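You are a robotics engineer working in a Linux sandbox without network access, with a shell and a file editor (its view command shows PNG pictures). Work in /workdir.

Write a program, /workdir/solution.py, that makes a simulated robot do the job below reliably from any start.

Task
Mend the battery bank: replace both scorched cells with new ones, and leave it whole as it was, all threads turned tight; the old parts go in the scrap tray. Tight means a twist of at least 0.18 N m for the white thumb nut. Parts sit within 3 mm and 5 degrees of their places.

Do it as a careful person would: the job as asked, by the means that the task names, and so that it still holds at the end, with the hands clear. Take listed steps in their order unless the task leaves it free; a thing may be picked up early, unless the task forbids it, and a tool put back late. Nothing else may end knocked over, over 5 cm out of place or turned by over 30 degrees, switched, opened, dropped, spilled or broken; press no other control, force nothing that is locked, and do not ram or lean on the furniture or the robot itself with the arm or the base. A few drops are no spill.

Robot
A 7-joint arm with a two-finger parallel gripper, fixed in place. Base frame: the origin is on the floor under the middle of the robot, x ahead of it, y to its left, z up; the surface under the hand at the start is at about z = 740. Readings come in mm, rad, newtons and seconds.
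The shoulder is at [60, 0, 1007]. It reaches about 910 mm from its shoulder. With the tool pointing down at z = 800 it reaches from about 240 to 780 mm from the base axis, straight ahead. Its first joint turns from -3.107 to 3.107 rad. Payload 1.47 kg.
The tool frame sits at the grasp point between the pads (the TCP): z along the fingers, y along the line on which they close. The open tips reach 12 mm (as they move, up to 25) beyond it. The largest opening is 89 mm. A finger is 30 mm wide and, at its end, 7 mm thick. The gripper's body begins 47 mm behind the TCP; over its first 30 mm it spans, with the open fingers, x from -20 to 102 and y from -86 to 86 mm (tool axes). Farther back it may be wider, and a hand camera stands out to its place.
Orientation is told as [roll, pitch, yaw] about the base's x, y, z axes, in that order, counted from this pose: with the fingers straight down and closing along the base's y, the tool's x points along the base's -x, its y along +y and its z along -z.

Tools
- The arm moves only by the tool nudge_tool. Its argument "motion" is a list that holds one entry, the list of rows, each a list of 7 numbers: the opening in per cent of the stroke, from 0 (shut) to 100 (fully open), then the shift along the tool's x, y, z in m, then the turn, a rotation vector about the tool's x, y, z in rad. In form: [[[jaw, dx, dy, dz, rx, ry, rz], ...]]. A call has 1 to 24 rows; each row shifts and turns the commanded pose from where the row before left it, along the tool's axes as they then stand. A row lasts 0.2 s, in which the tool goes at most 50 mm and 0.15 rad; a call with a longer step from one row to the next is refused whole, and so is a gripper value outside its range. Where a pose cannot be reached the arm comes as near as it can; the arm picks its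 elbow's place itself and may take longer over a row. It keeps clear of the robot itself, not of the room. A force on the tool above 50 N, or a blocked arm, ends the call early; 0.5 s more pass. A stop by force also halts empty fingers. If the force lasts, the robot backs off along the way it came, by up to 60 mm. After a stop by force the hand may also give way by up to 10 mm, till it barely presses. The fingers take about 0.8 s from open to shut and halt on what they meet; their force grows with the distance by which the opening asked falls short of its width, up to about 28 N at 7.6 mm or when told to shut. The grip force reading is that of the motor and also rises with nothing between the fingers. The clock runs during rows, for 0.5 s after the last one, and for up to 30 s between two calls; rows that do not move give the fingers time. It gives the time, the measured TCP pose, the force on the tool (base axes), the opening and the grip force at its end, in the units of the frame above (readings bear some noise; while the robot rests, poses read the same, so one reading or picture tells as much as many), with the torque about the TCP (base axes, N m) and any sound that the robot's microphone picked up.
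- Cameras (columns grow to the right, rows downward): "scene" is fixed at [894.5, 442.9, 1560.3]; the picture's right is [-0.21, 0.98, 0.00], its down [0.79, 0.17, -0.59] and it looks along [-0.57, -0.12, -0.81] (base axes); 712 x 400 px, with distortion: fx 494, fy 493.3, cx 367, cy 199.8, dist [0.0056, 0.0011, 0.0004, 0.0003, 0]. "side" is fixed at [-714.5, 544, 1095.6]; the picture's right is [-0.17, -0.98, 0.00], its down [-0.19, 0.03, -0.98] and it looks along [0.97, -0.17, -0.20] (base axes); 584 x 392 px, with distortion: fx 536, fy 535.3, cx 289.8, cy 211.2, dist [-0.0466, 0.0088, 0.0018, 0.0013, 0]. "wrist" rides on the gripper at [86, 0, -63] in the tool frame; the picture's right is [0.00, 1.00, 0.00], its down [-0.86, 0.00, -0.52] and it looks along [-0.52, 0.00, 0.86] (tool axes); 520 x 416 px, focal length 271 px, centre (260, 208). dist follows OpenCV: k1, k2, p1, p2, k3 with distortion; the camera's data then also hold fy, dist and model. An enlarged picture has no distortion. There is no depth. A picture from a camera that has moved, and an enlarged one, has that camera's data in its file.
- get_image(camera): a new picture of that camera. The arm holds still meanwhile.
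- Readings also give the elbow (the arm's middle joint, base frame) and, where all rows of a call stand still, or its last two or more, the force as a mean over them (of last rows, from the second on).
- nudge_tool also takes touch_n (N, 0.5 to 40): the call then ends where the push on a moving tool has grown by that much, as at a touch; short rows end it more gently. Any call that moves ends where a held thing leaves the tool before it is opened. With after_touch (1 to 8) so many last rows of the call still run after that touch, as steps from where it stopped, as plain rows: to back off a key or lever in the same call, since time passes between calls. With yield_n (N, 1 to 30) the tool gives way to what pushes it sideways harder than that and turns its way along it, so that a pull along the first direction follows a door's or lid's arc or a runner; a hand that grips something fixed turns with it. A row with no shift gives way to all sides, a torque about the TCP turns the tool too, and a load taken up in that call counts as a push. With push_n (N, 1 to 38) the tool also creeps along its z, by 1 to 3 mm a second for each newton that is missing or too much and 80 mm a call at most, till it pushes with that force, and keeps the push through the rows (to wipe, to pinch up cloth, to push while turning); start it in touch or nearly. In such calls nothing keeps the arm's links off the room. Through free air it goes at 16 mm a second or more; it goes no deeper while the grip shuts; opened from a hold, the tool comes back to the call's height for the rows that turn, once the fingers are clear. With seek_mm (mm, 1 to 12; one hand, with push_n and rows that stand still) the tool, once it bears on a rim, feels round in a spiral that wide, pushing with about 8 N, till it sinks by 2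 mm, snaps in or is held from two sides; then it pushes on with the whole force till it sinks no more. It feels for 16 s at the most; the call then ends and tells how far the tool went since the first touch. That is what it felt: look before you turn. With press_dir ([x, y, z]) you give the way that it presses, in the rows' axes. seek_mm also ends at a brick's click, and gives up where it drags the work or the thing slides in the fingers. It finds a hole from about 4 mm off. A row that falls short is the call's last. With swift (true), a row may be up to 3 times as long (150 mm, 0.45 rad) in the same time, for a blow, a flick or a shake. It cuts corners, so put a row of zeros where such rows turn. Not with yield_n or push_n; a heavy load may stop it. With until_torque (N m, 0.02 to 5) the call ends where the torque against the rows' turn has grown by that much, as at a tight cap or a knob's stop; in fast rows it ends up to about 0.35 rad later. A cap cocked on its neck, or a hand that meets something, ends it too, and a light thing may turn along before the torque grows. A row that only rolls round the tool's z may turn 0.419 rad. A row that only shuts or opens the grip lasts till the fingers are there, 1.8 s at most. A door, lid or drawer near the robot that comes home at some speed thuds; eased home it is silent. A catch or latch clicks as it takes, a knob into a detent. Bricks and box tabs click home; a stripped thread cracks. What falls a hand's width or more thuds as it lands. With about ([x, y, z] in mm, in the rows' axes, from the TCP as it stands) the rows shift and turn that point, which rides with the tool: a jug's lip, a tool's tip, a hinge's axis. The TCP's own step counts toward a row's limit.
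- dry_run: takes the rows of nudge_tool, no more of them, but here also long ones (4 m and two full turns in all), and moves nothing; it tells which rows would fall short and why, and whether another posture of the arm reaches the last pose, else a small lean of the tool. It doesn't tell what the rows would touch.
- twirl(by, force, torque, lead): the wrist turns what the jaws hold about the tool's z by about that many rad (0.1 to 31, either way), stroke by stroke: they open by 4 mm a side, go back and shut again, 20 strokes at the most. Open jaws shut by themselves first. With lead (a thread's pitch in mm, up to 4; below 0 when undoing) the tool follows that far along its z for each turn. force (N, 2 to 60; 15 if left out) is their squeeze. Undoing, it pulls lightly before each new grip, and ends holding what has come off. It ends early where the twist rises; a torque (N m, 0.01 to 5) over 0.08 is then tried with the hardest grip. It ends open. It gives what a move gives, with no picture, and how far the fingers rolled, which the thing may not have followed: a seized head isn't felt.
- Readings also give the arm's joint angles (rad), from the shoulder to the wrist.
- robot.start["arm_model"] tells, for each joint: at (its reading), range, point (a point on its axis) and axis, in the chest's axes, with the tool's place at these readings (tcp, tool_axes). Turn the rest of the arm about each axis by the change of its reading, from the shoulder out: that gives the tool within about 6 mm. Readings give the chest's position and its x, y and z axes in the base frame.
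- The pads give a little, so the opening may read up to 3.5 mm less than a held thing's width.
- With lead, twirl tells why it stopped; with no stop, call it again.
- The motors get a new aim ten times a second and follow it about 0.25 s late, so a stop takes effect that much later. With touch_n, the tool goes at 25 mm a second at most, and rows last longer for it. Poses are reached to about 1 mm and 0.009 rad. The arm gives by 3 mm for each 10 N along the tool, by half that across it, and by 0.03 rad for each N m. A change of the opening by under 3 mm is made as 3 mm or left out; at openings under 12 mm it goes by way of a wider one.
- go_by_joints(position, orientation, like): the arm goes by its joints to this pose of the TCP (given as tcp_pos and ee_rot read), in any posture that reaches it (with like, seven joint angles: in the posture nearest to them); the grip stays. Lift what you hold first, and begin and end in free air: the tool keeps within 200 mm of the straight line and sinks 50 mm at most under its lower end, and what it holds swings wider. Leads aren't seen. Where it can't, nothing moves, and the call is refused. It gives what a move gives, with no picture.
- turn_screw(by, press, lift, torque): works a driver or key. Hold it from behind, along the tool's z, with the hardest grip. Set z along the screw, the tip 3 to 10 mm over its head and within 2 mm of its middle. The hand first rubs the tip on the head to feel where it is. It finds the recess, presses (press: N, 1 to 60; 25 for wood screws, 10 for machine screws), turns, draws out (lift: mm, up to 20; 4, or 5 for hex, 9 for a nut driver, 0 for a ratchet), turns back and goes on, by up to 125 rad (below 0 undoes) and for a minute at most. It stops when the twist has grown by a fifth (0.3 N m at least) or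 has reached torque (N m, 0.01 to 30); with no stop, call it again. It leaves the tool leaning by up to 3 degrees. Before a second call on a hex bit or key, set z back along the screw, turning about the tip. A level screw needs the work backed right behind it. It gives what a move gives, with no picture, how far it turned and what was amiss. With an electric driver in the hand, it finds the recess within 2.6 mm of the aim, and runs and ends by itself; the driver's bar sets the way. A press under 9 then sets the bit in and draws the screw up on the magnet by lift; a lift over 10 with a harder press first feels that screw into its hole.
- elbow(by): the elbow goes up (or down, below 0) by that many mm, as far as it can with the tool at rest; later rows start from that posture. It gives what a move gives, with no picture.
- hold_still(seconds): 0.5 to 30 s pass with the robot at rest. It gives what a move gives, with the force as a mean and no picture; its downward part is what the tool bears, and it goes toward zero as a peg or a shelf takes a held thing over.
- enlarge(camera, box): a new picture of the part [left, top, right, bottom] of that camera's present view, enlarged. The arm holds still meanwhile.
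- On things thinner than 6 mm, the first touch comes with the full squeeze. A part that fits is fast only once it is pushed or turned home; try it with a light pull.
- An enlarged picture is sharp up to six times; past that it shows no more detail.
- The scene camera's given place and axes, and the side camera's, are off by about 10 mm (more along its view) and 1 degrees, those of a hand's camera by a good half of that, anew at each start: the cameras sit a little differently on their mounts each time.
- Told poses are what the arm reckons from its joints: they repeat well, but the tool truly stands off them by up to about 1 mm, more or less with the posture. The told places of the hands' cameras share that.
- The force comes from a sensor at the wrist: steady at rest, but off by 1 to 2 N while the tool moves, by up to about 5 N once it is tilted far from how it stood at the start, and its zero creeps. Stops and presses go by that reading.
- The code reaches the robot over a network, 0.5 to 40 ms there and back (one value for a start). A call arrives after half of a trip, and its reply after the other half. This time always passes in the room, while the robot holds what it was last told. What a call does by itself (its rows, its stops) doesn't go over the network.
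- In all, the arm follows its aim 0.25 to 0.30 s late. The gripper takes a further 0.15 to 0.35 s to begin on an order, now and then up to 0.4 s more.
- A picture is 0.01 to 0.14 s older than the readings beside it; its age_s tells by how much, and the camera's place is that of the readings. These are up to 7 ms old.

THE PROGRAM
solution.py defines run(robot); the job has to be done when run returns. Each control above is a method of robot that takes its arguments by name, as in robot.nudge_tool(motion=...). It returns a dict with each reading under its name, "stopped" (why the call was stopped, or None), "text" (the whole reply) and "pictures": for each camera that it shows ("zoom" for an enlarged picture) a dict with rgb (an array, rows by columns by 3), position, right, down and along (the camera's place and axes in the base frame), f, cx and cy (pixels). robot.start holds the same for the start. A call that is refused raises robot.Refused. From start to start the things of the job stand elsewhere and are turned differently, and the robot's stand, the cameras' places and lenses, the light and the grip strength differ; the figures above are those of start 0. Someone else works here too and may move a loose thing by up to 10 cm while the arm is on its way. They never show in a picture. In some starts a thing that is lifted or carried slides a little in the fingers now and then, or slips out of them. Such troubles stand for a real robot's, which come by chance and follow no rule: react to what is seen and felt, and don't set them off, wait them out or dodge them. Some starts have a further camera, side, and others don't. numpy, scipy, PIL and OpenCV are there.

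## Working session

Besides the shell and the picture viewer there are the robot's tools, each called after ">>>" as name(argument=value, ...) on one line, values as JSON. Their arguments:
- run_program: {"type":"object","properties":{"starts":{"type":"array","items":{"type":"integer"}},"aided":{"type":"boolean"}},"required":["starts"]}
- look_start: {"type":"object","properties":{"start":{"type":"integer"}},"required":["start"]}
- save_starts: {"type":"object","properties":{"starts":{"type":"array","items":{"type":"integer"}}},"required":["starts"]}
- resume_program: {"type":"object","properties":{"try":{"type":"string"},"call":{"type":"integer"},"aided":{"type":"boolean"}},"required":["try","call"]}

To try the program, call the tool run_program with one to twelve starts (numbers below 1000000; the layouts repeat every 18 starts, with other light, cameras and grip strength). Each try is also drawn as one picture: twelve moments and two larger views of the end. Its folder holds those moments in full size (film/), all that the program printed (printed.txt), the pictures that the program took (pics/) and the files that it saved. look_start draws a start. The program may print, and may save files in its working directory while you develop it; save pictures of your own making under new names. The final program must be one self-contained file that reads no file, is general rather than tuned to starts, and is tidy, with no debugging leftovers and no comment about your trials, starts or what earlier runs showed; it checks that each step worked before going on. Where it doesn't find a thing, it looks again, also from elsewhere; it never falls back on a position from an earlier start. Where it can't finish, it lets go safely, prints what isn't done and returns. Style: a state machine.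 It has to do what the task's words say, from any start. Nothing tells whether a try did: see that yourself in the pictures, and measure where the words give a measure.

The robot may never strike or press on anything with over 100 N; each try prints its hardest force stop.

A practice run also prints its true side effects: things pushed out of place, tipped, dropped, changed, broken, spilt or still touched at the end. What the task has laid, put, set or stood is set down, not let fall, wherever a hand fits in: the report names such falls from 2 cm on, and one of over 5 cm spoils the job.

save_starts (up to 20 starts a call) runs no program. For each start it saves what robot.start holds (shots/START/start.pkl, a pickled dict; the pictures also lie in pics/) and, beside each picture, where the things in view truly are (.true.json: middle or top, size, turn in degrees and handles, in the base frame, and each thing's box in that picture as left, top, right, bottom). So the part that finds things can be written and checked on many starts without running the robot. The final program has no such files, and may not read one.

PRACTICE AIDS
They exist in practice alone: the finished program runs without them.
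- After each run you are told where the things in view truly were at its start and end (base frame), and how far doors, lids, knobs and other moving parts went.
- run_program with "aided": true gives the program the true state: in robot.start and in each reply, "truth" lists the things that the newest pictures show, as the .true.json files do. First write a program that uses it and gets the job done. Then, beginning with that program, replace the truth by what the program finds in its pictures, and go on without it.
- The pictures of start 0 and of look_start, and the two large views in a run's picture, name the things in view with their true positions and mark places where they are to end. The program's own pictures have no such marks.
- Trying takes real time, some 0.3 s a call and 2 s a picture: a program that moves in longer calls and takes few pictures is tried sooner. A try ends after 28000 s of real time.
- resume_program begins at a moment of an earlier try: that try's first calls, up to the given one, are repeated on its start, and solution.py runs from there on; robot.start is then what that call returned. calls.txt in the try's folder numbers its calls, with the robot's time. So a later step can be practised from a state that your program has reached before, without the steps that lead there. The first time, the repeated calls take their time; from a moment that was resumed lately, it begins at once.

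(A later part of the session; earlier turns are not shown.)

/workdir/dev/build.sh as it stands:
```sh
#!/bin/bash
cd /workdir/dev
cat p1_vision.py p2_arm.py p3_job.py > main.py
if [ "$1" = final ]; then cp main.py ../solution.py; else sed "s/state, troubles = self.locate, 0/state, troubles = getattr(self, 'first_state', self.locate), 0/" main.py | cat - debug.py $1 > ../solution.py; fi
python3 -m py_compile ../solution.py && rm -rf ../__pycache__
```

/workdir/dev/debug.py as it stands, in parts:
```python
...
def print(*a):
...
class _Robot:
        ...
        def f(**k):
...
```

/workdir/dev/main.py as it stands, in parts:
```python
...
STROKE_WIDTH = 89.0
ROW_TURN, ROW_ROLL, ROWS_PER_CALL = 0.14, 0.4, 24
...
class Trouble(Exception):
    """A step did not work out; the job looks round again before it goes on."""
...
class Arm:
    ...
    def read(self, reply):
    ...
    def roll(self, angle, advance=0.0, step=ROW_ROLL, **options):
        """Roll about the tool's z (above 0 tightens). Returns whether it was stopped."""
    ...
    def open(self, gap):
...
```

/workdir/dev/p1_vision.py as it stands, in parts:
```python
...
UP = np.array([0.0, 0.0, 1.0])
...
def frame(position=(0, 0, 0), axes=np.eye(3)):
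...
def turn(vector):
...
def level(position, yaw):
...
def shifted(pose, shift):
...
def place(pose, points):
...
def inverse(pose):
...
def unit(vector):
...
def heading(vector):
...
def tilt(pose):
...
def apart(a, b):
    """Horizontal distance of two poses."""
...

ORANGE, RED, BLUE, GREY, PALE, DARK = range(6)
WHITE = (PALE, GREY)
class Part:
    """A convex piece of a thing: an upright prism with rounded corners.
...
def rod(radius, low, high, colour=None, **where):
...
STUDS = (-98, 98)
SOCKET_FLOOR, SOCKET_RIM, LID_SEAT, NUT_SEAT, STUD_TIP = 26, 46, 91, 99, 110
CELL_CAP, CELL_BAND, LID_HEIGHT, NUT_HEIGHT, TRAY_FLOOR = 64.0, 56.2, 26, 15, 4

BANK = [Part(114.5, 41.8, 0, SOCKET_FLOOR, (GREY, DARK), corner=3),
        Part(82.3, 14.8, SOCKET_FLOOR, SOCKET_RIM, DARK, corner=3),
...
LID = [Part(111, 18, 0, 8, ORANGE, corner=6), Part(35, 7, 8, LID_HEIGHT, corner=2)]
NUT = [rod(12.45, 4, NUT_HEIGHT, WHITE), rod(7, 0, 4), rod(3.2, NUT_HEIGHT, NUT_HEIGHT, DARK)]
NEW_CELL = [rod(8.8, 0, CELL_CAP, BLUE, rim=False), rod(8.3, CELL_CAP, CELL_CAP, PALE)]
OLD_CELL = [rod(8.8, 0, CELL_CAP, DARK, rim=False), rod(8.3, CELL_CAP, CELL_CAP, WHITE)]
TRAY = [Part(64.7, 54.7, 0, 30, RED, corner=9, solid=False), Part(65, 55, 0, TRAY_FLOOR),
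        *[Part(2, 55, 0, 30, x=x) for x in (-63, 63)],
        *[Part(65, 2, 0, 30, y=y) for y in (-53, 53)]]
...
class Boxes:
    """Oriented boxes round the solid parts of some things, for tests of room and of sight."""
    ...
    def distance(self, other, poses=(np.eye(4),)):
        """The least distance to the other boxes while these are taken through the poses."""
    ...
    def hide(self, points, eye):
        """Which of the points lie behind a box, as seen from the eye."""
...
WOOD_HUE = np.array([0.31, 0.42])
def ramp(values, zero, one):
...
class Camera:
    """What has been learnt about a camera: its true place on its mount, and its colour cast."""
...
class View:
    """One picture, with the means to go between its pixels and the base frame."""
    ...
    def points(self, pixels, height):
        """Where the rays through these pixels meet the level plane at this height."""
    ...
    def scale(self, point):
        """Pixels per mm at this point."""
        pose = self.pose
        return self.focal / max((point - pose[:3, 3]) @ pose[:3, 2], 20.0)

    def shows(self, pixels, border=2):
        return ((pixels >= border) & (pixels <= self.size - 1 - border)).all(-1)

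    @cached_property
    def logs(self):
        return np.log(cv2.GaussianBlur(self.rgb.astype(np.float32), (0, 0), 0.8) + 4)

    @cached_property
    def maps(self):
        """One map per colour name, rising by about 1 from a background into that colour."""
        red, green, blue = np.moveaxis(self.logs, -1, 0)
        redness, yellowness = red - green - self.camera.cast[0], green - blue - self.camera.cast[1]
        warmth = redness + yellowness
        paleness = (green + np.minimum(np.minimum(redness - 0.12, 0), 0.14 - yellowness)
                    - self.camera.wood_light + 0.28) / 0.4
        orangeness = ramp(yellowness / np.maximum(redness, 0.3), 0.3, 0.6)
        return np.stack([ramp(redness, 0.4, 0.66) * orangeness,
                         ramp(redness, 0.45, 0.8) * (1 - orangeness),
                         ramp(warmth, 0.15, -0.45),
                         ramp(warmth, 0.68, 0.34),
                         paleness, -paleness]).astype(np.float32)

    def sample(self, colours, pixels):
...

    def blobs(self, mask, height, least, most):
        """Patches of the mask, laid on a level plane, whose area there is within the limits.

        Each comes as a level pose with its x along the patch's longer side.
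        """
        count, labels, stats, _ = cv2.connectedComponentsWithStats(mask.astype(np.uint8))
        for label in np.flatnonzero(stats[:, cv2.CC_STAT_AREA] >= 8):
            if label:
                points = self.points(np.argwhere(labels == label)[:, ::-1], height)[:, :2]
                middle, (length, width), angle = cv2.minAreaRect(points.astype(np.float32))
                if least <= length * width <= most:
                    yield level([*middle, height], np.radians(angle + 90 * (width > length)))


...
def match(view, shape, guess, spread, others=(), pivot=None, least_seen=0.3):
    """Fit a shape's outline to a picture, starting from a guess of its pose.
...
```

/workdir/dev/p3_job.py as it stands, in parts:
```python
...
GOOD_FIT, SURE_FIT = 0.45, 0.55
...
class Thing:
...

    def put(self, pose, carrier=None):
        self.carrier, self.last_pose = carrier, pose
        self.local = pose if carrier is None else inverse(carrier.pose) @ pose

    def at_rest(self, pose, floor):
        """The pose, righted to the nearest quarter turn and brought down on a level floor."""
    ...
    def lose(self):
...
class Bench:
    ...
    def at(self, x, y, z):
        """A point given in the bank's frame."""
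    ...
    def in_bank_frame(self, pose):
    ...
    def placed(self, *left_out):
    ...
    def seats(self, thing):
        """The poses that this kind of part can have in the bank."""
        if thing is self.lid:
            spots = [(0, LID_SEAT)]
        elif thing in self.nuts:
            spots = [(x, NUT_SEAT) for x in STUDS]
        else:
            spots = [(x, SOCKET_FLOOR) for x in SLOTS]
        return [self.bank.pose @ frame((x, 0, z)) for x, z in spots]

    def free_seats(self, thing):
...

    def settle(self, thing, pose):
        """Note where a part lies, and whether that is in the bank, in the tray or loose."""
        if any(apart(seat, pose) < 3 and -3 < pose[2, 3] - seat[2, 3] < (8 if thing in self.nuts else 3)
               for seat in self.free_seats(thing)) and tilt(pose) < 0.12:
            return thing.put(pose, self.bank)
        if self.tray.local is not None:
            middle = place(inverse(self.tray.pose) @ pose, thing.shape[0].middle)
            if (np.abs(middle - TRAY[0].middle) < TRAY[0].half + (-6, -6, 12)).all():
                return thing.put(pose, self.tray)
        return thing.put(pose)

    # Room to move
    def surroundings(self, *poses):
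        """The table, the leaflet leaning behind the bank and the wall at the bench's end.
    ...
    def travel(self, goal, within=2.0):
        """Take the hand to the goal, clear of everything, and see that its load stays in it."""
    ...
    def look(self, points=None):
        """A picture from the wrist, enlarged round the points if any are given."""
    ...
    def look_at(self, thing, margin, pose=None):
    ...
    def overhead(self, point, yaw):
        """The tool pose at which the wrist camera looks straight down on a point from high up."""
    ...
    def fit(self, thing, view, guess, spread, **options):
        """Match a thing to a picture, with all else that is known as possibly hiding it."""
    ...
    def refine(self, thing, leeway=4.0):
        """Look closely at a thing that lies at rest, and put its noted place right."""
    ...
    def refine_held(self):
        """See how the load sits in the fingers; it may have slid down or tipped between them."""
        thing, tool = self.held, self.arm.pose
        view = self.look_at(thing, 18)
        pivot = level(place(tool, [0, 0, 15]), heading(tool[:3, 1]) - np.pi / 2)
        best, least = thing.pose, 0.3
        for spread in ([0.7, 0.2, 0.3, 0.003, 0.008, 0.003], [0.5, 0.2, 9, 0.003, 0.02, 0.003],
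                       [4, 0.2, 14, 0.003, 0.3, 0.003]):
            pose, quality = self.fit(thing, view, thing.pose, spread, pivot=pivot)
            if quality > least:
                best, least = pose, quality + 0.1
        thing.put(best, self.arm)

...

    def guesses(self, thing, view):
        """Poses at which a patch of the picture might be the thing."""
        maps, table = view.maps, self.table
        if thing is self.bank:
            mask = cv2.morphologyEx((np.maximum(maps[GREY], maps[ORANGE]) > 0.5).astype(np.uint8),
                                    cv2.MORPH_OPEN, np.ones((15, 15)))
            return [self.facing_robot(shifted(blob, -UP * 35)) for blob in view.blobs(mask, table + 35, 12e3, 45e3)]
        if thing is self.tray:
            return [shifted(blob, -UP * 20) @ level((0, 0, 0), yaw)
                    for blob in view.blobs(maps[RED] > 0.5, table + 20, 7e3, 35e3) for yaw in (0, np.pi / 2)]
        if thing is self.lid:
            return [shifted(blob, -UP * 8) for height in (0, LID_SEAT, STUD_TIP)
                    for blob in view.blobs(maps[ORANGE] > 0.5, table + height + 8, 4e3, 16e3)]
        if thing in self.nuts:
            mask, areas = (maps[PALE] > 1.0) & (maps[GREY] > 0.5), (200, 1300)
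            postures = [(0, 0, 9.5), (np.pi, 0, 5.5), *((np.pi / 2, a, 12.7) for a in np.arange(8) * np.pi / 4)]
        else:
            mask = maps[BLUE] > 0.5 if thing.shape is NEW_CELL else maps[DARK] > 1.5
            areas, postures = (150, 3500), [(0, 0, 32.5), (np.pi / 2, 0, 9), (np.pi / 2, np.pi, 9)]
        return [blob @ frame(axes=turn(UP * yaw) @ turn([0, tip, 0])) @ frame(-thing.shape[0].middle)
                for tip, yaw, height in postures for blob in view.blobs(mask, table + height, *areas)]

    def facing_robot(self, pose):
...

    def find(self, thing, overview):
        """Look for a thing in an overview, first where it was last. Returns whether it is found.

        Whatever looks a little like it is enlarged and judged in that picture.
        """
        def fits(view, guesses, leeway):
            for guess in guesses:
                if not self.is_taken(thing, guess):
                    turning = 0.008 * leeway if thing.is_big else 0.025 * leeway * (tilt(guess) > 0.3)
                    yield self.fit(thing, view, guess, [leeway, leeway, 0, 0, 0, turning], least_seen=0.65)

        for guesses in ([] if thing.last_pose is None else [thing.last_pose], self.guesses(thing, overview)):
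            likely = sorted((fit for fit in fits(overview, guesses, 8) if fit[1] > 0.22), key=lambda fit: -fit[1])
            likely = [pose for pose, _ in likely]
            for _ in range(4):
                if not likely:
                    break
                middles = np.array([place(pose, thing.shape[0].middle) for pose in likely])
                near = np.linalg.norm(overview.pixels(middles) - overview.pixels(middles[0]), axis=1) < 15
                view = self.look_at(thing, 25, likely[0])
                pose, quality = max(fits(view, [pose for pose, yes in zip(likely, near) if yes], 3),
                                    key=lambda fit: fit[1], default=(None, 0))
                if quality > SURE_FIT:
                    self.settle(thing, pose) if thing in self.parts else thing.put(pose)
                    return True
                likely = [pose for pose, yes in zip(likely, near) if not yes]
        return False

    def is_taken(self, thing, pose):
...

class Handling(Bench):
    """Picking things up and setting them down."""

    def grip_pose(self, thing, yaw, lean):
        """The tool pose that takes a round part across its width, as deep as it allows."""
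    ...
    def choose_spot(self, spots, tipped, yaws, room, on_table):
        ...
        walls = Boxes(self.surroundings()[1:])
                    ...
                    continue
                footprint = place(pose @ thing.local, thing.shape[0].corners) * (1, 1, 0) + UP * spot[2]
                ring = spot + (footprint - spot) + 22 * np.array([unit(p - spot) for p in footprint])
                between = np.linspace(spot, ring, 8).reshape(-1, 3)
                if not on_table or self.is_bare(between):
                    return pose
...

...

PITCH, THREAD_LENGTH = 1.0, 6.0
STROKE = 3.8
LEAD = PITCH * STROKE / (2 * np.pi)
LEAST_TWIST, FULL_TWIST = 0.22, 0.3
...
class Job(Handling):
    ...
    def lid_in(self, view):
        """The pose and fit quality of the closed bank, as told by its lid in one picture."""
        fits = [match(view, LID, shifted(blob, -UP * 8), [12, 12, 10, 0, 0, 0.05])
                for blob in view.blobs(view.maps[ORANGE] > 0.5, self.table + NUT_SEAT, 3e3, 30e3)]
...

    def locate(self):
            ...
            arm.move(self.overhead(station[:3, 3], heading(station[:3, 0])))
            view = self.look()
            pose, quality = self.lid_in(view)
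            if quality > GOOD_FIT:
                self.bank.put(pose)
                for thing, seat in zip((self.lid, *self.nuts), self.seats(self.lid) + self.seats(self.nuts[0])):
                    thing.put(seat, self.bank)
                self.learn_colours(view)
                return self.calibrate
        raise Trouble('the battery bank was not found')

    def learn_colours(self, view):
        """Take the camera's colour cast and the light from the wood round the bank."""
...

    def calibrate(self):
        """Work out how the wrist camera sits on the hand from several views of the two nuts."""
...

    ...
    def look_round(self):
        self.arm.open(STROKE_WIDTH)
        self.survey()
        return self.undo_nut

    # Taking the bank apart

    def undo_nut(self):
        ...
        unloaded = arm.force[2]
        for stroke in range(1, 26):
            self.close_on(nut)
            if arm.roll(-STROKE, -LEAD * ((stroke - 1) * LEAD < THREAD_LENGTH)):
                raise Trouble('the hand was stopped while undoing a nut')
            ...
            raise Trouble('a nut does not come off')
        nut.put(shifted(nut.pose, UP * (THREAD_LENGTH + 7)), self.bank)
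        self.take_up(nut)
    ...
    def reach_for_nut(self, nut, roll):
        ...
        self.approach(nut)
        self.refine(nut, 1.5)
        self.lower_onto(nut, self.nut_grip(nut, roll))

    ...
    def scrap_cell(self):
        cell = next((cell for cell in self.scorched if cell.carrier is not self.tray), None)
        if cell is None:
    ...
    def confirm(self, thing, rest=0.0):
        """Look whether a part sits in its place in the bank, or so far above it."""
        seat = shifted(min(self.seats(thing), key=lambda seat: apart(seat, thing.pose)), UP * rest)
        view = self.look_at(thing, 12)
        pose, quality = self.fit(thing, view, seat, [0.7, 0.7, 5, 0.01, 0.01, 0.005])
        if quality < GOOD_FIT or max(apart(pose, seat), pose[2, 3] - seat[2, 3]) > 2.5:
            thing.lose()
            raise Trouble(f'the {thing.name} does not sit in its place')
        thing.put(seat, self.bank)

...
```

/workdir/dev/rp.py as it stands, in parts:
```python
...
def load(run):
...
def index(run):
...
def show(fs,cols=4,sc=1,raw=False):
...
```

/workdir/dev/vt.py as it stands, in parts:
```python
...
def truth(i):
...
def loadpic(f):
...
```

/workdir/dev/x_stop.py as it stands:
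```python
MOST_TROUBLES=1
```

View /tmp/m.png

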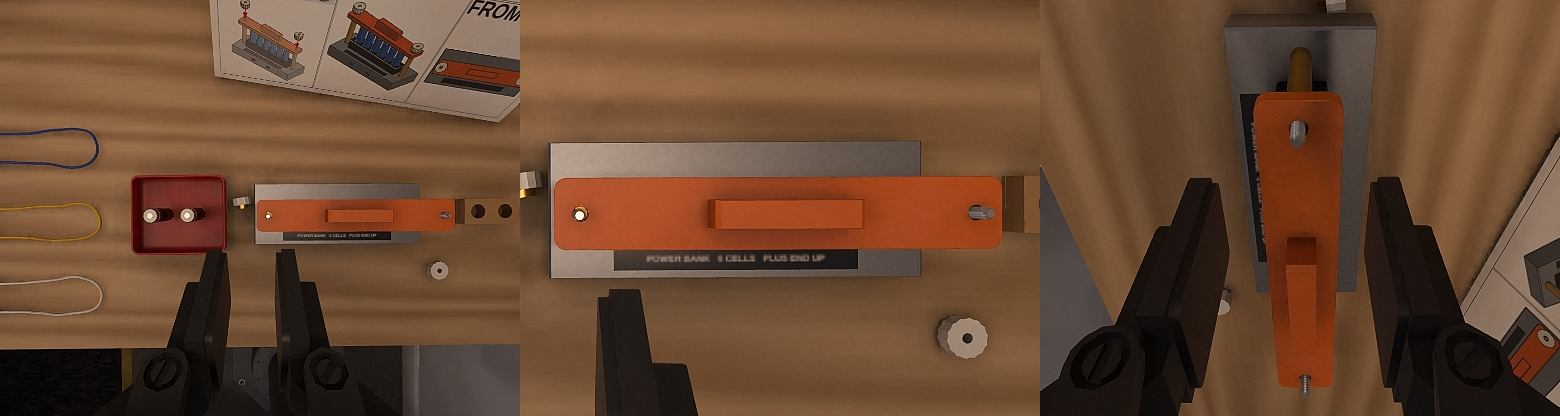

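```bash
cd /workdir/dev; awk '/^finish/{f=1} f' ../runs/020_start2/log.txt | grep "FIT.*scorch" | head -8 | cut -c1-160; python3 - <<'E'
exec(open('/workdir/dev/rp.py').read().split("if __name__")[0])
v=View(loadpic('/workdir/runs/019_start0/pics/369_zoom'),Camera())
for r in range(186,200,3): print([tuple(np.round([L[0]-L[1],L[1]-L[2],L[1]],1).tolist()) for L in v.logs[r,0:12:4]])
F=[f for f in load('020_start2') if f['n']>490 and 'scorch' in f['name']]
show(F[:3],3)
E
```

```text
 FIT#506 fits scorched cell q0.40 at[-185.1,2.8,4.0] tilt0.0 d[0.5,-0.0,0.0] ERR[11.2,2.5,23.9] ttilt 90
 FIT#507 fits scorched cell q0.89 at[62.3,190.7,9.0] tilt90.0 d[-0.4,-0.5,0.0] ERR[290.9,187.9,-3.6] ttilt 90
 FIT#508 fits scorched cell q0.89 at[-240.5,-1.9,4.0] tilt0.0 d[1.1,0.3,0.0] ERR[0.2,0.7,0.9] ttilt 0
 FIT#518 fits scorched cell q0.91 at[62.0,190.7,9.0] tilt90.0 d[-0.6,-0.4,0.0] ERR[290.5,187.4,-3.6] ttilt 90
 FIT#519 fits scorched cell q0.90 at[-240.7,-1.9,4.0] tilt0.0 d[1.0,0.1,0.0] ERR[-0.1,0.3,0.9] ttilt 0
[(0.20000000298023224, 0.10000000149011612, 5.099999904632568), (0.10000000149011612, 0.10000000149011612, 5.099999904632568), (0.20000000298023224, 0.10000000149011612, 5.0)]
[(0.20000000298023224, 0.4000000059604645, 5.0), (0.30000001192092896, 0.6000000238418579, 4.800000190734863), (0.4000000059604645, 0.6000000238418579, 3.9000000953674316)]
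[(0.20000000298023224, 0.699999988079071, 5.400000095367432), (0.30000001192092896, 0.8999999761581421, 4.900000095367432), (0.5, 1.2999999523162842, 3.799999952316284)]
[(0.20000000298023224, 0.699999988079071, 5.400000095367432), (0.30000001192092896, 0.699999988079071, 5.099999904632568), (0.4000000059604645, 1.0, 3.799999952316284)]
[(0.30000001192092896, 0.699999988079071, 4.400000095367432), (0.4000000059604645, 0.699999988079071, 4.0), (0.30000001192092896, 0.4000000059604645, 4.0)]
```

View /tmp/m.png

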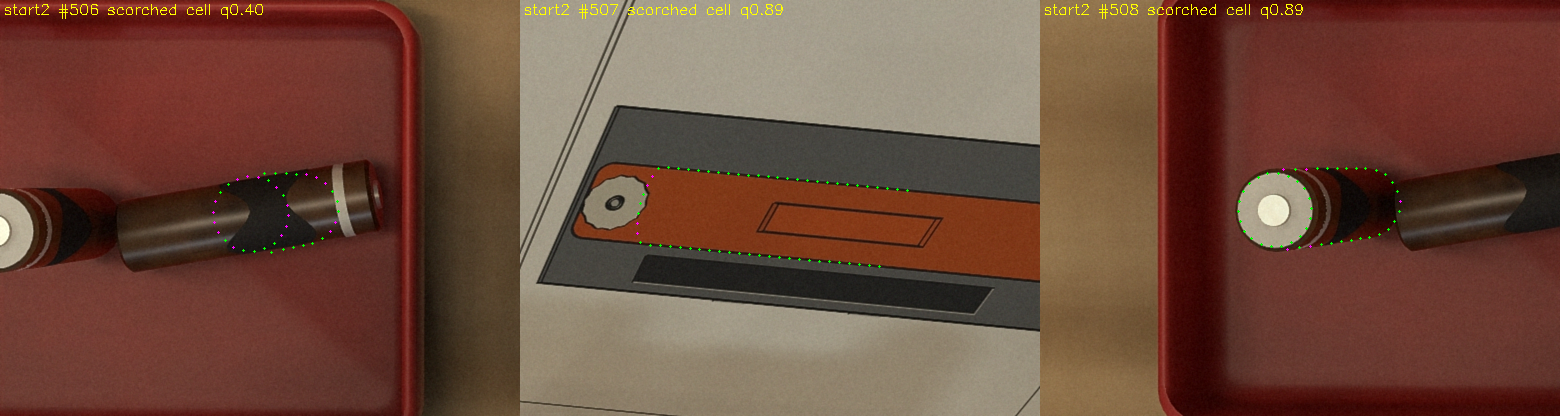

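```bash
cd /workdir/dev; python3 - <<'E'
s=open('p1_vision.py').read()
def rep(a,b):
    global s
    assert s.count(a)==1,(s.count(a),a)
    s=s.replace(a,b)
rep('ORANGE, RED, BLUE, GREY, PALE, DARK = range(6)','ORANGE, RED, BLUE, BRASS, GREY, PALE, DARK = range(7)')
rep('''                         ramp(warmth, 0.68, 0.34),
                         paleness, -paleness]).astype(np.float32)
''','''                         ramp(yellowness - redness, 0.2, 0.45),
                         ramp(warmth, 0.68, 0.34),
                         paleness, darkness]).astype(np.float32)
''')
rep('''        orangeness = ramp(''','''        darkness = (self.camera.wood_light + WOOD_HUE[0] - green - redness) / 0.4
        orangeness = ramp(''')
rep('''    def blobs(self,''','''    def is_wood(self, points):
        """Which of the points are in the picture and have the table's colour there."""
        pixels = self.pixels(points)
        grey, dark, red, orange = (self.sample(colour, pixels) for colour in (GREY, DARK, RED, ORANGE))
        return self.shows(pixels) & (grey < 0.5) & (dark < 1.8) & (red + orange < 0.5)

    def blobs(self,''')
s+='''

def end_mark(view, shape, pose):
    """From -0.5 to 0.5: whether a nut's collar, or a new cell's band, shows where it should."""
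    toward = unit(place(inverse(pose), view.pose[:3, 3]) - shape[0].middle)

    def colour_at(colour, radius, height):
        fan = [(radius * np.cos(a), radius * np.sin(a), height) for a in heading(toward) + np.linspace(-0.6, 0.6, 7)]
        return view.sample(colour, view.pixels(place(pose, fan))).mean()

    if shape is NUT and toward[2] < 0.3:
        return colour_at(BRASS, 5.5, 1.5) - 0.5
    if shape is NEW_CELL and abs(toward[2]) < 0.85:
        return 0.5 - min(colour_at(BLUE, 8.8, CELL_BAND + off) for off in (-1.5, 0, 1.5))
    return 0.0
'''
rep('''NEW_CELL = [''','''BOLTED_LID = [*LID, *[rod(12.45, 12, 8 + NUT_HEIGHT, GREY, x=x) for x in STUDS]]
NEW_CELL = [''')
open('p1_vision.py','w').write(s)

s=open('p3_job.py').read()
rep('''    def put(self, pose, carrier=None):''','''    def round_about(self, pose, margin, height):
        """Points at this height that ring the thing, at this pose, with a margin."""
        middle = place(pose, self.shape[0].middle)
        spokes = (place(pose, self.shape[0].corners) - middle) * (1, 1, 0)
        return np.array([[*middle[:2], height] + spoke + margin * unit(spoke) for spoke in spokes])

    def put(self, pose, carrier=None):''')
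rep('''    def settle(self, thing, pose):
        """Note where a part lies, and whether that is in the bank, in the tray or loose."""
        if any(apart(seat, pose) < 3 and -3 < pose[2, 3] - seat[2, 3] < (8 if thing in self.nuts else 3)
               for seat in self.free_seats(thing)) and tilt(pose) < 0.12:
            return thing.put(pose, self.bank)
        if self.tray.local is not None:
            middle = place(inverse(self.tray.pose) @ pose, thing.shape[0].middle)
            if (np.abs(middle - TRAY[0].middle) < TRAY[0].half + (-6, -6, 12)).all():
                return thing.put(pose, self.tray)
        return thing.put(pose)
''','''    def is_seated(self, thing, pose):
        play = 3 + THREAD_LENGTH * (thing in self.nuts)
        return tilt(pose) < 0.12 and any(apart(seat, pose) < 3.5 and -3 < pose[2, 3] - seat[2, 3] < play
                                         for seat in self.free_seats(thing))

    def is_in_tray(self, thing, pose):
        if self.tray.local is None:
            return False
        middle = place(inverse(self.tray.pose) @ pose, thing.shape[0].middle)
        return (np.abs(middle - TRAY[0].middle) < TRAY[0].half + (-6, -6, 12)).all()

    def settle(self, thing, pose):
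        """Note where a thing lies, and whether that is in the bank, in the tray or loose."""
        if thing not in self.parts:
            thing.put(pose)
        elif self.is_seated(thing, pose):
            thing.put(pose, self.bank)
        elif self.is_in_tray(thing, pose):
            thing.put(thing.at_rest(pose, self.table + TRAY_FLOOR), self.tray)
        else:
            thing.put(pose)
''')
a=s.index("        best, least = thing.pose, 0.3\n"); b=s.index("    def guesses(self")
s=s[:a]+'''        pose, quality = self.fit(thing, view, thing.pose, [0.4, 0.2, 0.3, 0.002, 0.004, 0.003], pivot=pivot)
        slid = self.fit(thing, view, thing.pose, [0.3, 0.2, 9, 0.002, 0.008, 0.003], pivot=pivot)
        if slid[1] > max(quality + 0.1, 0.3):
            pose, quality = slid
        if quality < 0.35:
            tipped = self.fit(thing, view, thing.pose, [4, 0.2, 14, 0.002, 0.3, 0.003], pivot=pivot)
            pose = tipped[0] if tipped[1] > quality + 0.25 else pose
        thing.put(pose, self.arm)

    def is_bare(self, points):
        """Whether the overviews show bare table at all of these points."""
        return np.any([view.is_wood(points) for view in self.overviews], axis=0).all()

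'''+s[b:]
rep('''        if thing is self.lid:
            return [shifted(blob, -UP * 8) for height in (0, LID_SEAT, STUD_TIP)
                    for blob in view.blobs(maps[ORANGE] > 0.5, table + height + 8, 4e3, 16e3)]''','''        if thing is self.lid:
            return [shifted(blob, -UP * 8) for floor in (0, SOCKET_FLOOR, LID_SEAT, STUD_TIP)
                    for blob in view.blobs(maps[ORANGE] > 0.5, table + floor + 8, 4e3, 16e3)]''')
rep('''            mask, areas = (maps[PALE] > 1.0) & (maps[GREY] > 0.5), (200, 1300)''','''            mask, areas = (maps[PALE] > 0.7) & (maps[GREY] > 0.5), (120, 1300)''')
rep('''            mask = maps[BLUE] > 0.5 if thing.shape is NEW_CELL else maps[DARK] > 1.5
''','''            mask = maps[BLUE] > 0.5 if thing.shape is NEW_CELL else (maps[DARK] > 1.2) & (maps[RED] < 0.7)
''')
rep('''        return [blob @ frame(axes=turn(UP * yaw) @ turn([0, tip, 0])) @ frame(-thing.shape[0].middle)
                for tip, yaw, height in postures for blob in view.blobs(mask, table + height, *areas)]
''','''        blobs = list(view.blobs(mask, table + 10, *areas))
        pixels = view.pixels(np.array([blob[:3, 3] for blob in blobs]).reshape(-1, 3))
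        return [frame(view.points(pixel, table + floor + height), blob[:3, :3] @ turn(UP * yaw) @ turn([0, tip, 0]))
                @ frame(-thing.shape[0].middle)
                for blob, pixel in zip(blobs, pixels) for tip, yaw, height in postures
                for floor in (0, 8, SOCKET_FLOOR, NUT_SEAT)]
''')
a=s.index("    def find(self"); b=s.index("class Handling")
s=s[:a]+'''    def is_possible(self, thing, pose):
        """Whether a thing can be at this pose: on the bench, borne, and not inside another."""
        x, y, _ = self.in_bank_frame(pose)
        if abs(x) > 450 or abs(y) > 300:
            return False
        if thing not in self.parts or self.is_seated(thing, pose):
            return True
        others = self.placed(thing)
        bulky = Boxes([([part for part in shape if part.half.min() > 3], at) for shape, at in others])
        floors = Boxes(others + self.surroundings()[:1])
        below = place(pose, thing.shape[0].middle) * (1, 1, 0) + UP * place(pose, thing.hull)[:, 2].min()
        foot = Boxes([([Part(*(thing.shape[0].half[:2] if thing.is_big else (3, 3)), -2, 0)], level(below, heading(pose[:3, 0])))])
        return foot.distance(floors) < 0 and Boxes([(thing.shape[:1], pose)]).distance(bulky) > -7

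    def has_table_round(self, thing, view, pose):
        """Whether wood shows round a thing, as it does not round the drawings on the leaflet."""
        ring = thing.round_about(pose, 14, self.table)
        blockers = Boxes([*self.placed(thing), (thing.shape, pose), *view.fingers])
        ring = ring[view.shows(view.pixels(ring)) & ~blockers.hide(ring, view.pose[:3, 3])]
        return len(ring) < 16 or view.is_wood(ring).mean() > 0.25

    def find(self, thing, overview):
        """Look for a thing in an overview. Returns whether it is found.

        Whatever looks a little like it is enlarged and judged in that picture.
        """
        def fits(view, guesses, leeway):
            for guess in guesses:
                turning = 0.008 * leeway if thing.is_big else 0.025 * leeway * (tilt(guess) > 0.3)
                pose, quality = self.fit(thing, view, guess, [leeway, leeway, 0, 0, 0, turning], least_seen=0.65)
                if self.is_possible(thing, pose) and self.has_table_round(thing, view, pose):
                    yield pose, quality + 0.4 * end_mark(view, thing.shape, pose) * (view is not overview)

        guesses = self.guesses(thing, overview) + ([] if thing.last_pose is None else [thing.last_pose])
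        if thing in self.parts:
            guesses += [shifted(seat, UP * THREAD_LENGTH / 2 * (thing in self.nuts)) for seat in self.free_seats(thing)]
        likely = fits(overview, [guess for guess in guesses if self.is_possible(thing, guess)], 8)
        likely = [pose for pose, quality in sorted(likely, key=lambda fit: -fit[1]) if quality > 0.22]
        for _ in range(5):
            if not likely:
                break
            pixels = overview.pixels(np.array([place(pose, thing.shape[0].middle) for pose in likely]))
            near = np.linalg.norm(pixels - pixels[0], axis=1) < 20
            view = self.look_at(thing, 30, likely[0])
            pose, quality = max(fits(view, [pose for pose, yes in zip(likely, near) if yes], 3),
                                key=lambda fit: fit[1], default=(None, 0))
            if quality > SURE_FIT:
                self.settle(thing, pose)
                return True
            likely = [pose for pose, yes in zip(likely, near) if not yes]
        return False

    def survey(self):
        """Look over the bench until the bank, the tray and every loose part are found.

        A scorched cell that stays unseen does not keep the bank from being mended.
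        """
        loose = [thing for thing in self.parts if thing.carrier is not self.bank]
        missing, self.overviews = [self.bank, self.tray, *loose], []
        for thing in loose:
            thing.lose()
        for x, y in ((-110, 10), (170, 10), (30, 120), (30, -90), (-280, -40), (300, 120), (300, -90)):
            self.travel(self.overhead(self.at(x, y, 0), self.yaw))
            if self.arm.jaw < 100:
                self.arm.open(STROKE_WIDTH)
            self.overviews.append(self.look())
            missing = [thing for thing in missing if not self.find(thing, self.overviews[-1])]
            if not missing and len(self.overviews) > 1:
                return
        if any(thing not in self.scorched for thing in missing):
            raise Trouble('not found: ' + ', '.join(thing.name for thing in missing))


'''+s[b:]
rep('''                footprint = place(pose @ thing.local, thing.shape[0].corners) * (1, 1, 0) + UP * spot[2]
                ring = spot + (footprint - spot) + 22 * np.array([unit(p - spot) for p in footprint])
                between = np.linspace(spot, ring, 8).reshape(-1, 3)
                if not on_table or self.is_bare(between):''','''                ring = thing.round_about(pose @ thing.local, 22, spot[2])
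                if not on_table or self.is_bare(np.linspace(spot, ring, 8).reshape(-1, 3)):''')
rep('''PITCH, THREAD_LENGTH = 1.0, 6.0
''','')
rep('''STROKE = 3.8
LEAD = PITCH''','''STROKE = 3.8
LEAD = PITCH''')
rep('''fits = [match(view, LID, shifted''','''fits = [match(view, BOLTED_LID, shifted''')
rep('''            if quality > GOOD_FIT:
                self.bank.put(pose)
                for thing, seat in zip((self.lid, *self.nuts), self.seats(self.lid) + self.seats(self.nuts[0])):
                    thing.put(seat, self.bank)
''','''            if quality > SURE_FIT:
                self.bank.put(pose)
                for kind in ([self.lid], self.nuts, self.scorched + self.sound):
                    for thing, seat in zip(kind, self.seats(kind[0])):
                        thing.put(seat, self.bank)
''')
rep('''        self.arm.open(STROKE_WIDTH)
        self.survey()
        return self.undo_nut''','''        self.survey()
        return self.undo_nut''')
rep('''        self.arm.open(STROKE_WIDTH)
        self.survey()
        if any(cell.carrier is not self.tray for cell in self.scorched):
            return self.scrap_cell
        return None''','''        self.survey()
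        if any(cell.local is None for cell in self.scorched):
            raise Trouble('a scorched cell is nowhere to be seen')
        return None if all(cell.carrier is self.tray for cell in self.scorched) else self.scrap_cell''')
rep('''        cell = next((cell for cell in self.scorched if cell.carrier is not self.tray), None)''','''        cell = next((cell for cell in self.scorched if cell.carrier is not self.tray and cell.local is not None), None)''')
rep('''        nut.put(shifted(nut.pose, UP * (THREAD_LENGTH + 7)), self.bank)''','''        nut.put(frame([*nut.pose[:2, 3], self.table + NUT_SEAT + THREAD_LENGTH + 7]), self.bank)''')
rep('''        self.refine(nut, 1.5)
''','''        self.confirm(nut, THREAD_LENGTH)
''')
rep('''        """Look whether a part sits in its place in the bank, or so far above it."""
        seat = shifted(min(self.seats(thing), key=lambda seat: apart(seat, thing.pose)), UP * rest)
        view = self.look_at(thing, 12)
        pose, quality = self.fit(thing, view, seat, [0.7, 0.7, 5, 0.01, 0.01, 0.005])
        if quality < GOOD_FIT or max(apart(pose, seat), pose[2, 3] - seat[2, 3]) > 2.5:
            thing.lose()
            raise Trouble(f'the {thing.name} does not sit in its place')
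        thing.put(seat, self.bank)''','''        """Look whether a part sits in its place in the bank, at most `rest` above its seat."""
        seat = min(self.seats(thing), key=lambda seat: apart(seat, thing.pose))
        guess = shifted(seat, UP * np.clip(thing.pose[2, 3] - seat[2, 3], 0, rest))
        pose, quality = self.fit(thing, self.look_at(thing, 12), guess, [0.7, 0.7, 4, 0.01, 0.01, 0.005])
        rise = pose[2, 3] - seat[2, 3]
        if quality < GOOD_FIT or max(apart(pose, seat), rise - rest) > 2.5:
            thing.lose()
            raise Trouble(f'the {thing.name} does not sit in its place')
        thing.put(shifted(seat, [*(pose - seat)[:2, 3], np.clip(rise, 0, rest)]), self.bank)''')
rep('''        for stroke in range(1, 26):
            nearly_home = stroke * LEAD > THREAD_LENGTH - PITCH
            if self.arm.roll(STROKE, LEAD, 0.17 if nearly_home else ROW_ROLL, until_torque=0.12):''','''        rise = self.in_bank_frame(nut.pose)[2] - NUT_SEAT
        for stroke in range(1, 26):
            nearly_home = stroke * LEAD > rise - 2 * PITCH
            if self.arm.roll(STROKE, LEAD, 0.17 if nearly_home else ROW_ROLL, until_torque=0.12):''')
open('p3_job.py','w').write(s)
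s=open('p1_vision.py').read()
rep('''TRAY_FLOOR = 64.0, 56.2, 26, 15, 4
''','''TRAY_FLOOR = 64.0, 56.2, 26, 15, 4
PITCH, THREAD_LENGTH = 1.0, 6.0
''')
open('p1_vision.py','w').write(s)
E
echo "MOST_TROUBLES=3" > x_stop.py; ./build.sh x_stop.py; python3 replay.py 020_start0 020_start2 017_start3 2>&1 | grep -v "Warn\|, 14)\|, 9)"; python3 - <<'E'
exec(open('/workdir/dev/rp.py').read().split("if __name__")[0])
for run in ('020_start1','013_start15','013_start17','020_start2','020_start0'):
  for g in sorted(glob.glob(f'/workdir/runs/{run}/pics/*wrist.png'))[:2]+[f'/workdir/runs/{run}/pics/000_scene.png']:
    v=View(loadpic(g[:-4]),Camera()); T=[t for t in truth(int(run.split('start')[1])) if 'lid' in t['name']][0]['centre']
    fs=[match(v,BOLTED_LID,shifted(b,-UP*8),[12,12,10,0,0,.05]) for b in v.blobs(v.maps[ORANGE]>.5,839,3e3,30e3)]
    print(run,g[-13:],[(int(np.linalg.norm(p[:2,3]-T[:2])),round(float(q),2)) for p,q in fs])
E
```

```text
('battery bank', 'fits', np.True_) 7 q old 0.56 0.62 0.95 new 0.77 0.79 0.94 err old 1.0 1.6 new 0.8 1.6
('battery bank', 'refine', np.True_) 33 q old 0.32 0.80 0.97 new 0.31 0.92 0.98 err old 0.6 2.1 new 0.7 1.9
('lid', 'confirm', np.True_) 2 q old 0.90 0.93 0.96 new 0.97 0.98 0.99 err old 1.2 2.1 new 1.2 1.9
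('lid', 'fits', np.True_) 1 q old 0.69 0.69 0.69 new 0.96 0.96 0.96 err old 0.9 0.9 new 0.6 0.6
('lid', 'refine', np.True_) 4 q old 0.83 0.86 0.93 new 0.97 0.97 0.98 err old 1.9 3.7 new 1.8 3.6
('lid', 'refine_held', 0.3) 4 q old 0.56 0.78 0.88 new 0.94 0.97 0.99 err old 0.8 1.3 new 0.9 1.5
('new cell', 'confirm', np.True_) 6 q old 0.79 0.91 0.93 new 0.74 0.90 0.94 err old 1.0 1.6 new 1.0 1.6
('new cell', 'fits', np.False_) 18 q old 0.26 0.31 0.47 new 0.27 0.38 0.58 err old 137.4 207.6 new 137.8 207.7
('new cell', 'fits', np.True_) 12 q old 0.33 0.57 0.72 new 0.41 0.62 0.82 err old 1.2 3.0 new 1.2 3.0
('new cell', 'refine', np.True_) 7 q old 0.72 0.78 1.00 new 0.78 0.83 1.00 err old 0.9 1.1 new 0.9 1.2
('new cell', 'refine_held', 0.3) 15 q old 0.40 0.51 0.83 new 0.25 0.62 0.85 err old 1.1 3.7 new 1.0 3.8
('scorched cell', 'fits', np.False_) 3 q old 0.40 0.89 0.91 new 0.47 0.47 0.47 err old 345.7 346.3 new 340.8 341.2
('scorched cell', 'fits', np.True_) 6 q old 0.89 0.94 1.00 new 0.68 0.82 0.89 err old 0.7 1.5 new 0.8 1.6
('scorched cell', 'refine_held', 0.3) 6 q old 0.60 0.72 0.90 new 0.54 0.66 0.73 err old 1.0 1.7 new 0.9 1.5
('scrap tray', 'fits', np.False_) 3 q old 0.45 0.58 0.58 new 0.46 0.55 0.59 err old 13.7 14.1 new 13.7 14.1
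('scrap tray', 'fits', np.True_) 7 q old 0.70 0.72 0.76 new 0.78 0.79 0.80 err old 1.1 1.6 new 0.9 1.4
('scrap tray', 'refine', np.True_) 6 q old 0.47 0.67 0.94 new 0.70 0.83 0.99 err old 1.3 2.5 new 1.1 2.5
('thumb nut', 'confirm', np.True_) 8 q old 0.99 1.00 1.00 new 0.99 1.00 1.00 err old 0.8 1.4 new 1.1 1.5
('thumb nut', 'fits', np.True_) 2 q old 0.84 0.88 0.93 new 0.88 0.94 0.99 err old 1.5 2.0 new 1.5 2.0
('thumb nut', 'refine', np.True_) 14 q old 0.98 1.00 1.00 new 0.99 1.00 1.00 err old 0.9 1.6 new 0.9 1.6
('thumb nut', 'refine_held', 0.3) 17 q old 0.58 0.68 0.91 new 0.66 0.80 0.91 err old 1.3 3.9 new 1.3 3.8
020_start1 000_wrist.png [(5, 0.78)]
020_start1 002_wrist.png [(3, 0.57)]
020_start1 000_scene.png [(24, 0.76), (366, 0.18)]
013_start15 000_wrist.png [(3, 0.75), (544, 0.35)]
013_start15 002_wrist.png [(1, 0.7)]
013_start15 000_scene.png [(24, 0.85)]
013_start17 000_wrist.png [(114, 0.14), (33, 0.24)]
013_start17 003_wrist.png [(1, 0.86)]
013_start17 000_scene.png [(22, 0.81), (318, 0.0)]
020_start2 000_wrist.png [(5, 0.76), (456, 0.23)]
020_start2 002_wrist.png [(4, 0.7)]
020_start2 000_scene.png [(3, 0.72), (248, 0.1)]
020_start0 000_wrist.png [(3, 0.83), (188, 0.18), (207, 0.18)]
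020_start0 002_wrist.png [(1, 0.87)]
020_start0 000_scene.png [(709, 0.17), (584, 0.27), (487, 0.25)]
```

```bash
cd /workdir/dev; python3 - <<'E'
s=open('p3_job.py').read()
def rep(a,b):
    global s
    assert s.count(a)==1,(s.count(a),a)
    s=s.replace(a,b)
a=s.index("    def learn_colours(self"); b=s.index("    def calibrate(self")
s=s[:a]+s[b:]
rep('''                self.learn_colours(view)
''','')
rep('''            view = self.look()
            pose, quality = self.lid_in(view)
''','''            view = self.look()
            view.learn_colours()
            pose, quality = self.lid_in(view)
''')
rep('''            if quality > SURE_FIT:
                self.bank.put(pose)''','''            if quality > GOOD_FIT + 0.05:
                self.bank.put(pose)''')
open('p3_job.py','w').write(s)
s=open('p1_vision.py').read()
rep('''    @cached_property
    def maps(self):''','''    def learn_colours(self):
        """Take the camera's colour cast and the light from the wood in the picture's middle."""
        width, height = self.size
        red, green, blue = self.logs[height // 5:-height // 4, width // 5:-width // 5].reshape(-1, 3).T
        off = np.column_stack([red - green, green - blue]) - WOOD_HUE
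        wood = (np.abs(off) < 0.18).all(1)
        if wood.mean() > 0.1:
            self.camera.cast, self.camera.wood_light = np.median(off[wood], axis=0), np.median(green[wood])

    @cached_property
    def maps(self):''')
open('p1_vision.py','w').write(s)
E
sed -i 's/GOOD_FIT + 0.05:/SURE_FIT:/' p3_job.py; ./build.sh x_stop.py; python3 - <<'E'
exec(open('/workdir/dev/rp.py').read().split("if __name__")[0])
for run in ('020_start1','013_start15','013_start17','020_start2','020_start0','017_start3'):
  for g in sorted(glob.glob(f'/workdir/runs/{run}/pics/*wrist.png'))[1:2]:
    v=View(loadpic(g[:-4]),Camera()); v.learn_colours(); T=[t for t in truth(int(run.split('start')[1])) if 'lid' in t['name']][0]['centre']
    fs=[match(v,BOLTED_LID,shifted(b,-UP*8),[12,12,10,0,0,.05]) for b in v.blobs(v.maps[ORANGE]>.5,839,3e3,30e3)]
    print(run,v.camera.cast.round(2),np.exp(v.camera.wood_light).round(),[(int(np.linalg.norm(p[:2,3]-T[:2])),round(float(q),2)) for p,q in fs],[l[l.index('cast'):].strip() for l in open(f'/workdir/runs/{run}/log.txt') if 'cast' in l][:1])
E
```

```text
020_start1 [-0.07 -0.05] 101.0 [(3, 0.7)] []
013_start15 [-0.06 -0.07] 92.0 [(1, 0.84)] ['cast [-0.06,-0.07] light 98']
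013_start17 [ 0.02 -0.06] 108.0 [(1, 0.84)] ['cast [0.02,-0.07] light 111']
020_start2 [-0.06 -0.  ] 79.0 [(4, 0.81)] ['cast [-0.06,-0.0] light 83']
020_start0 [ 0.04 -0.01] 85.0 [(2, 0.77)] ['cast [0.04,-0.0] light 86']
017_start3 [-0.  0.] 107.0 [(4, 0.8)] ['cast [-0.0,0.01] light 109']
```

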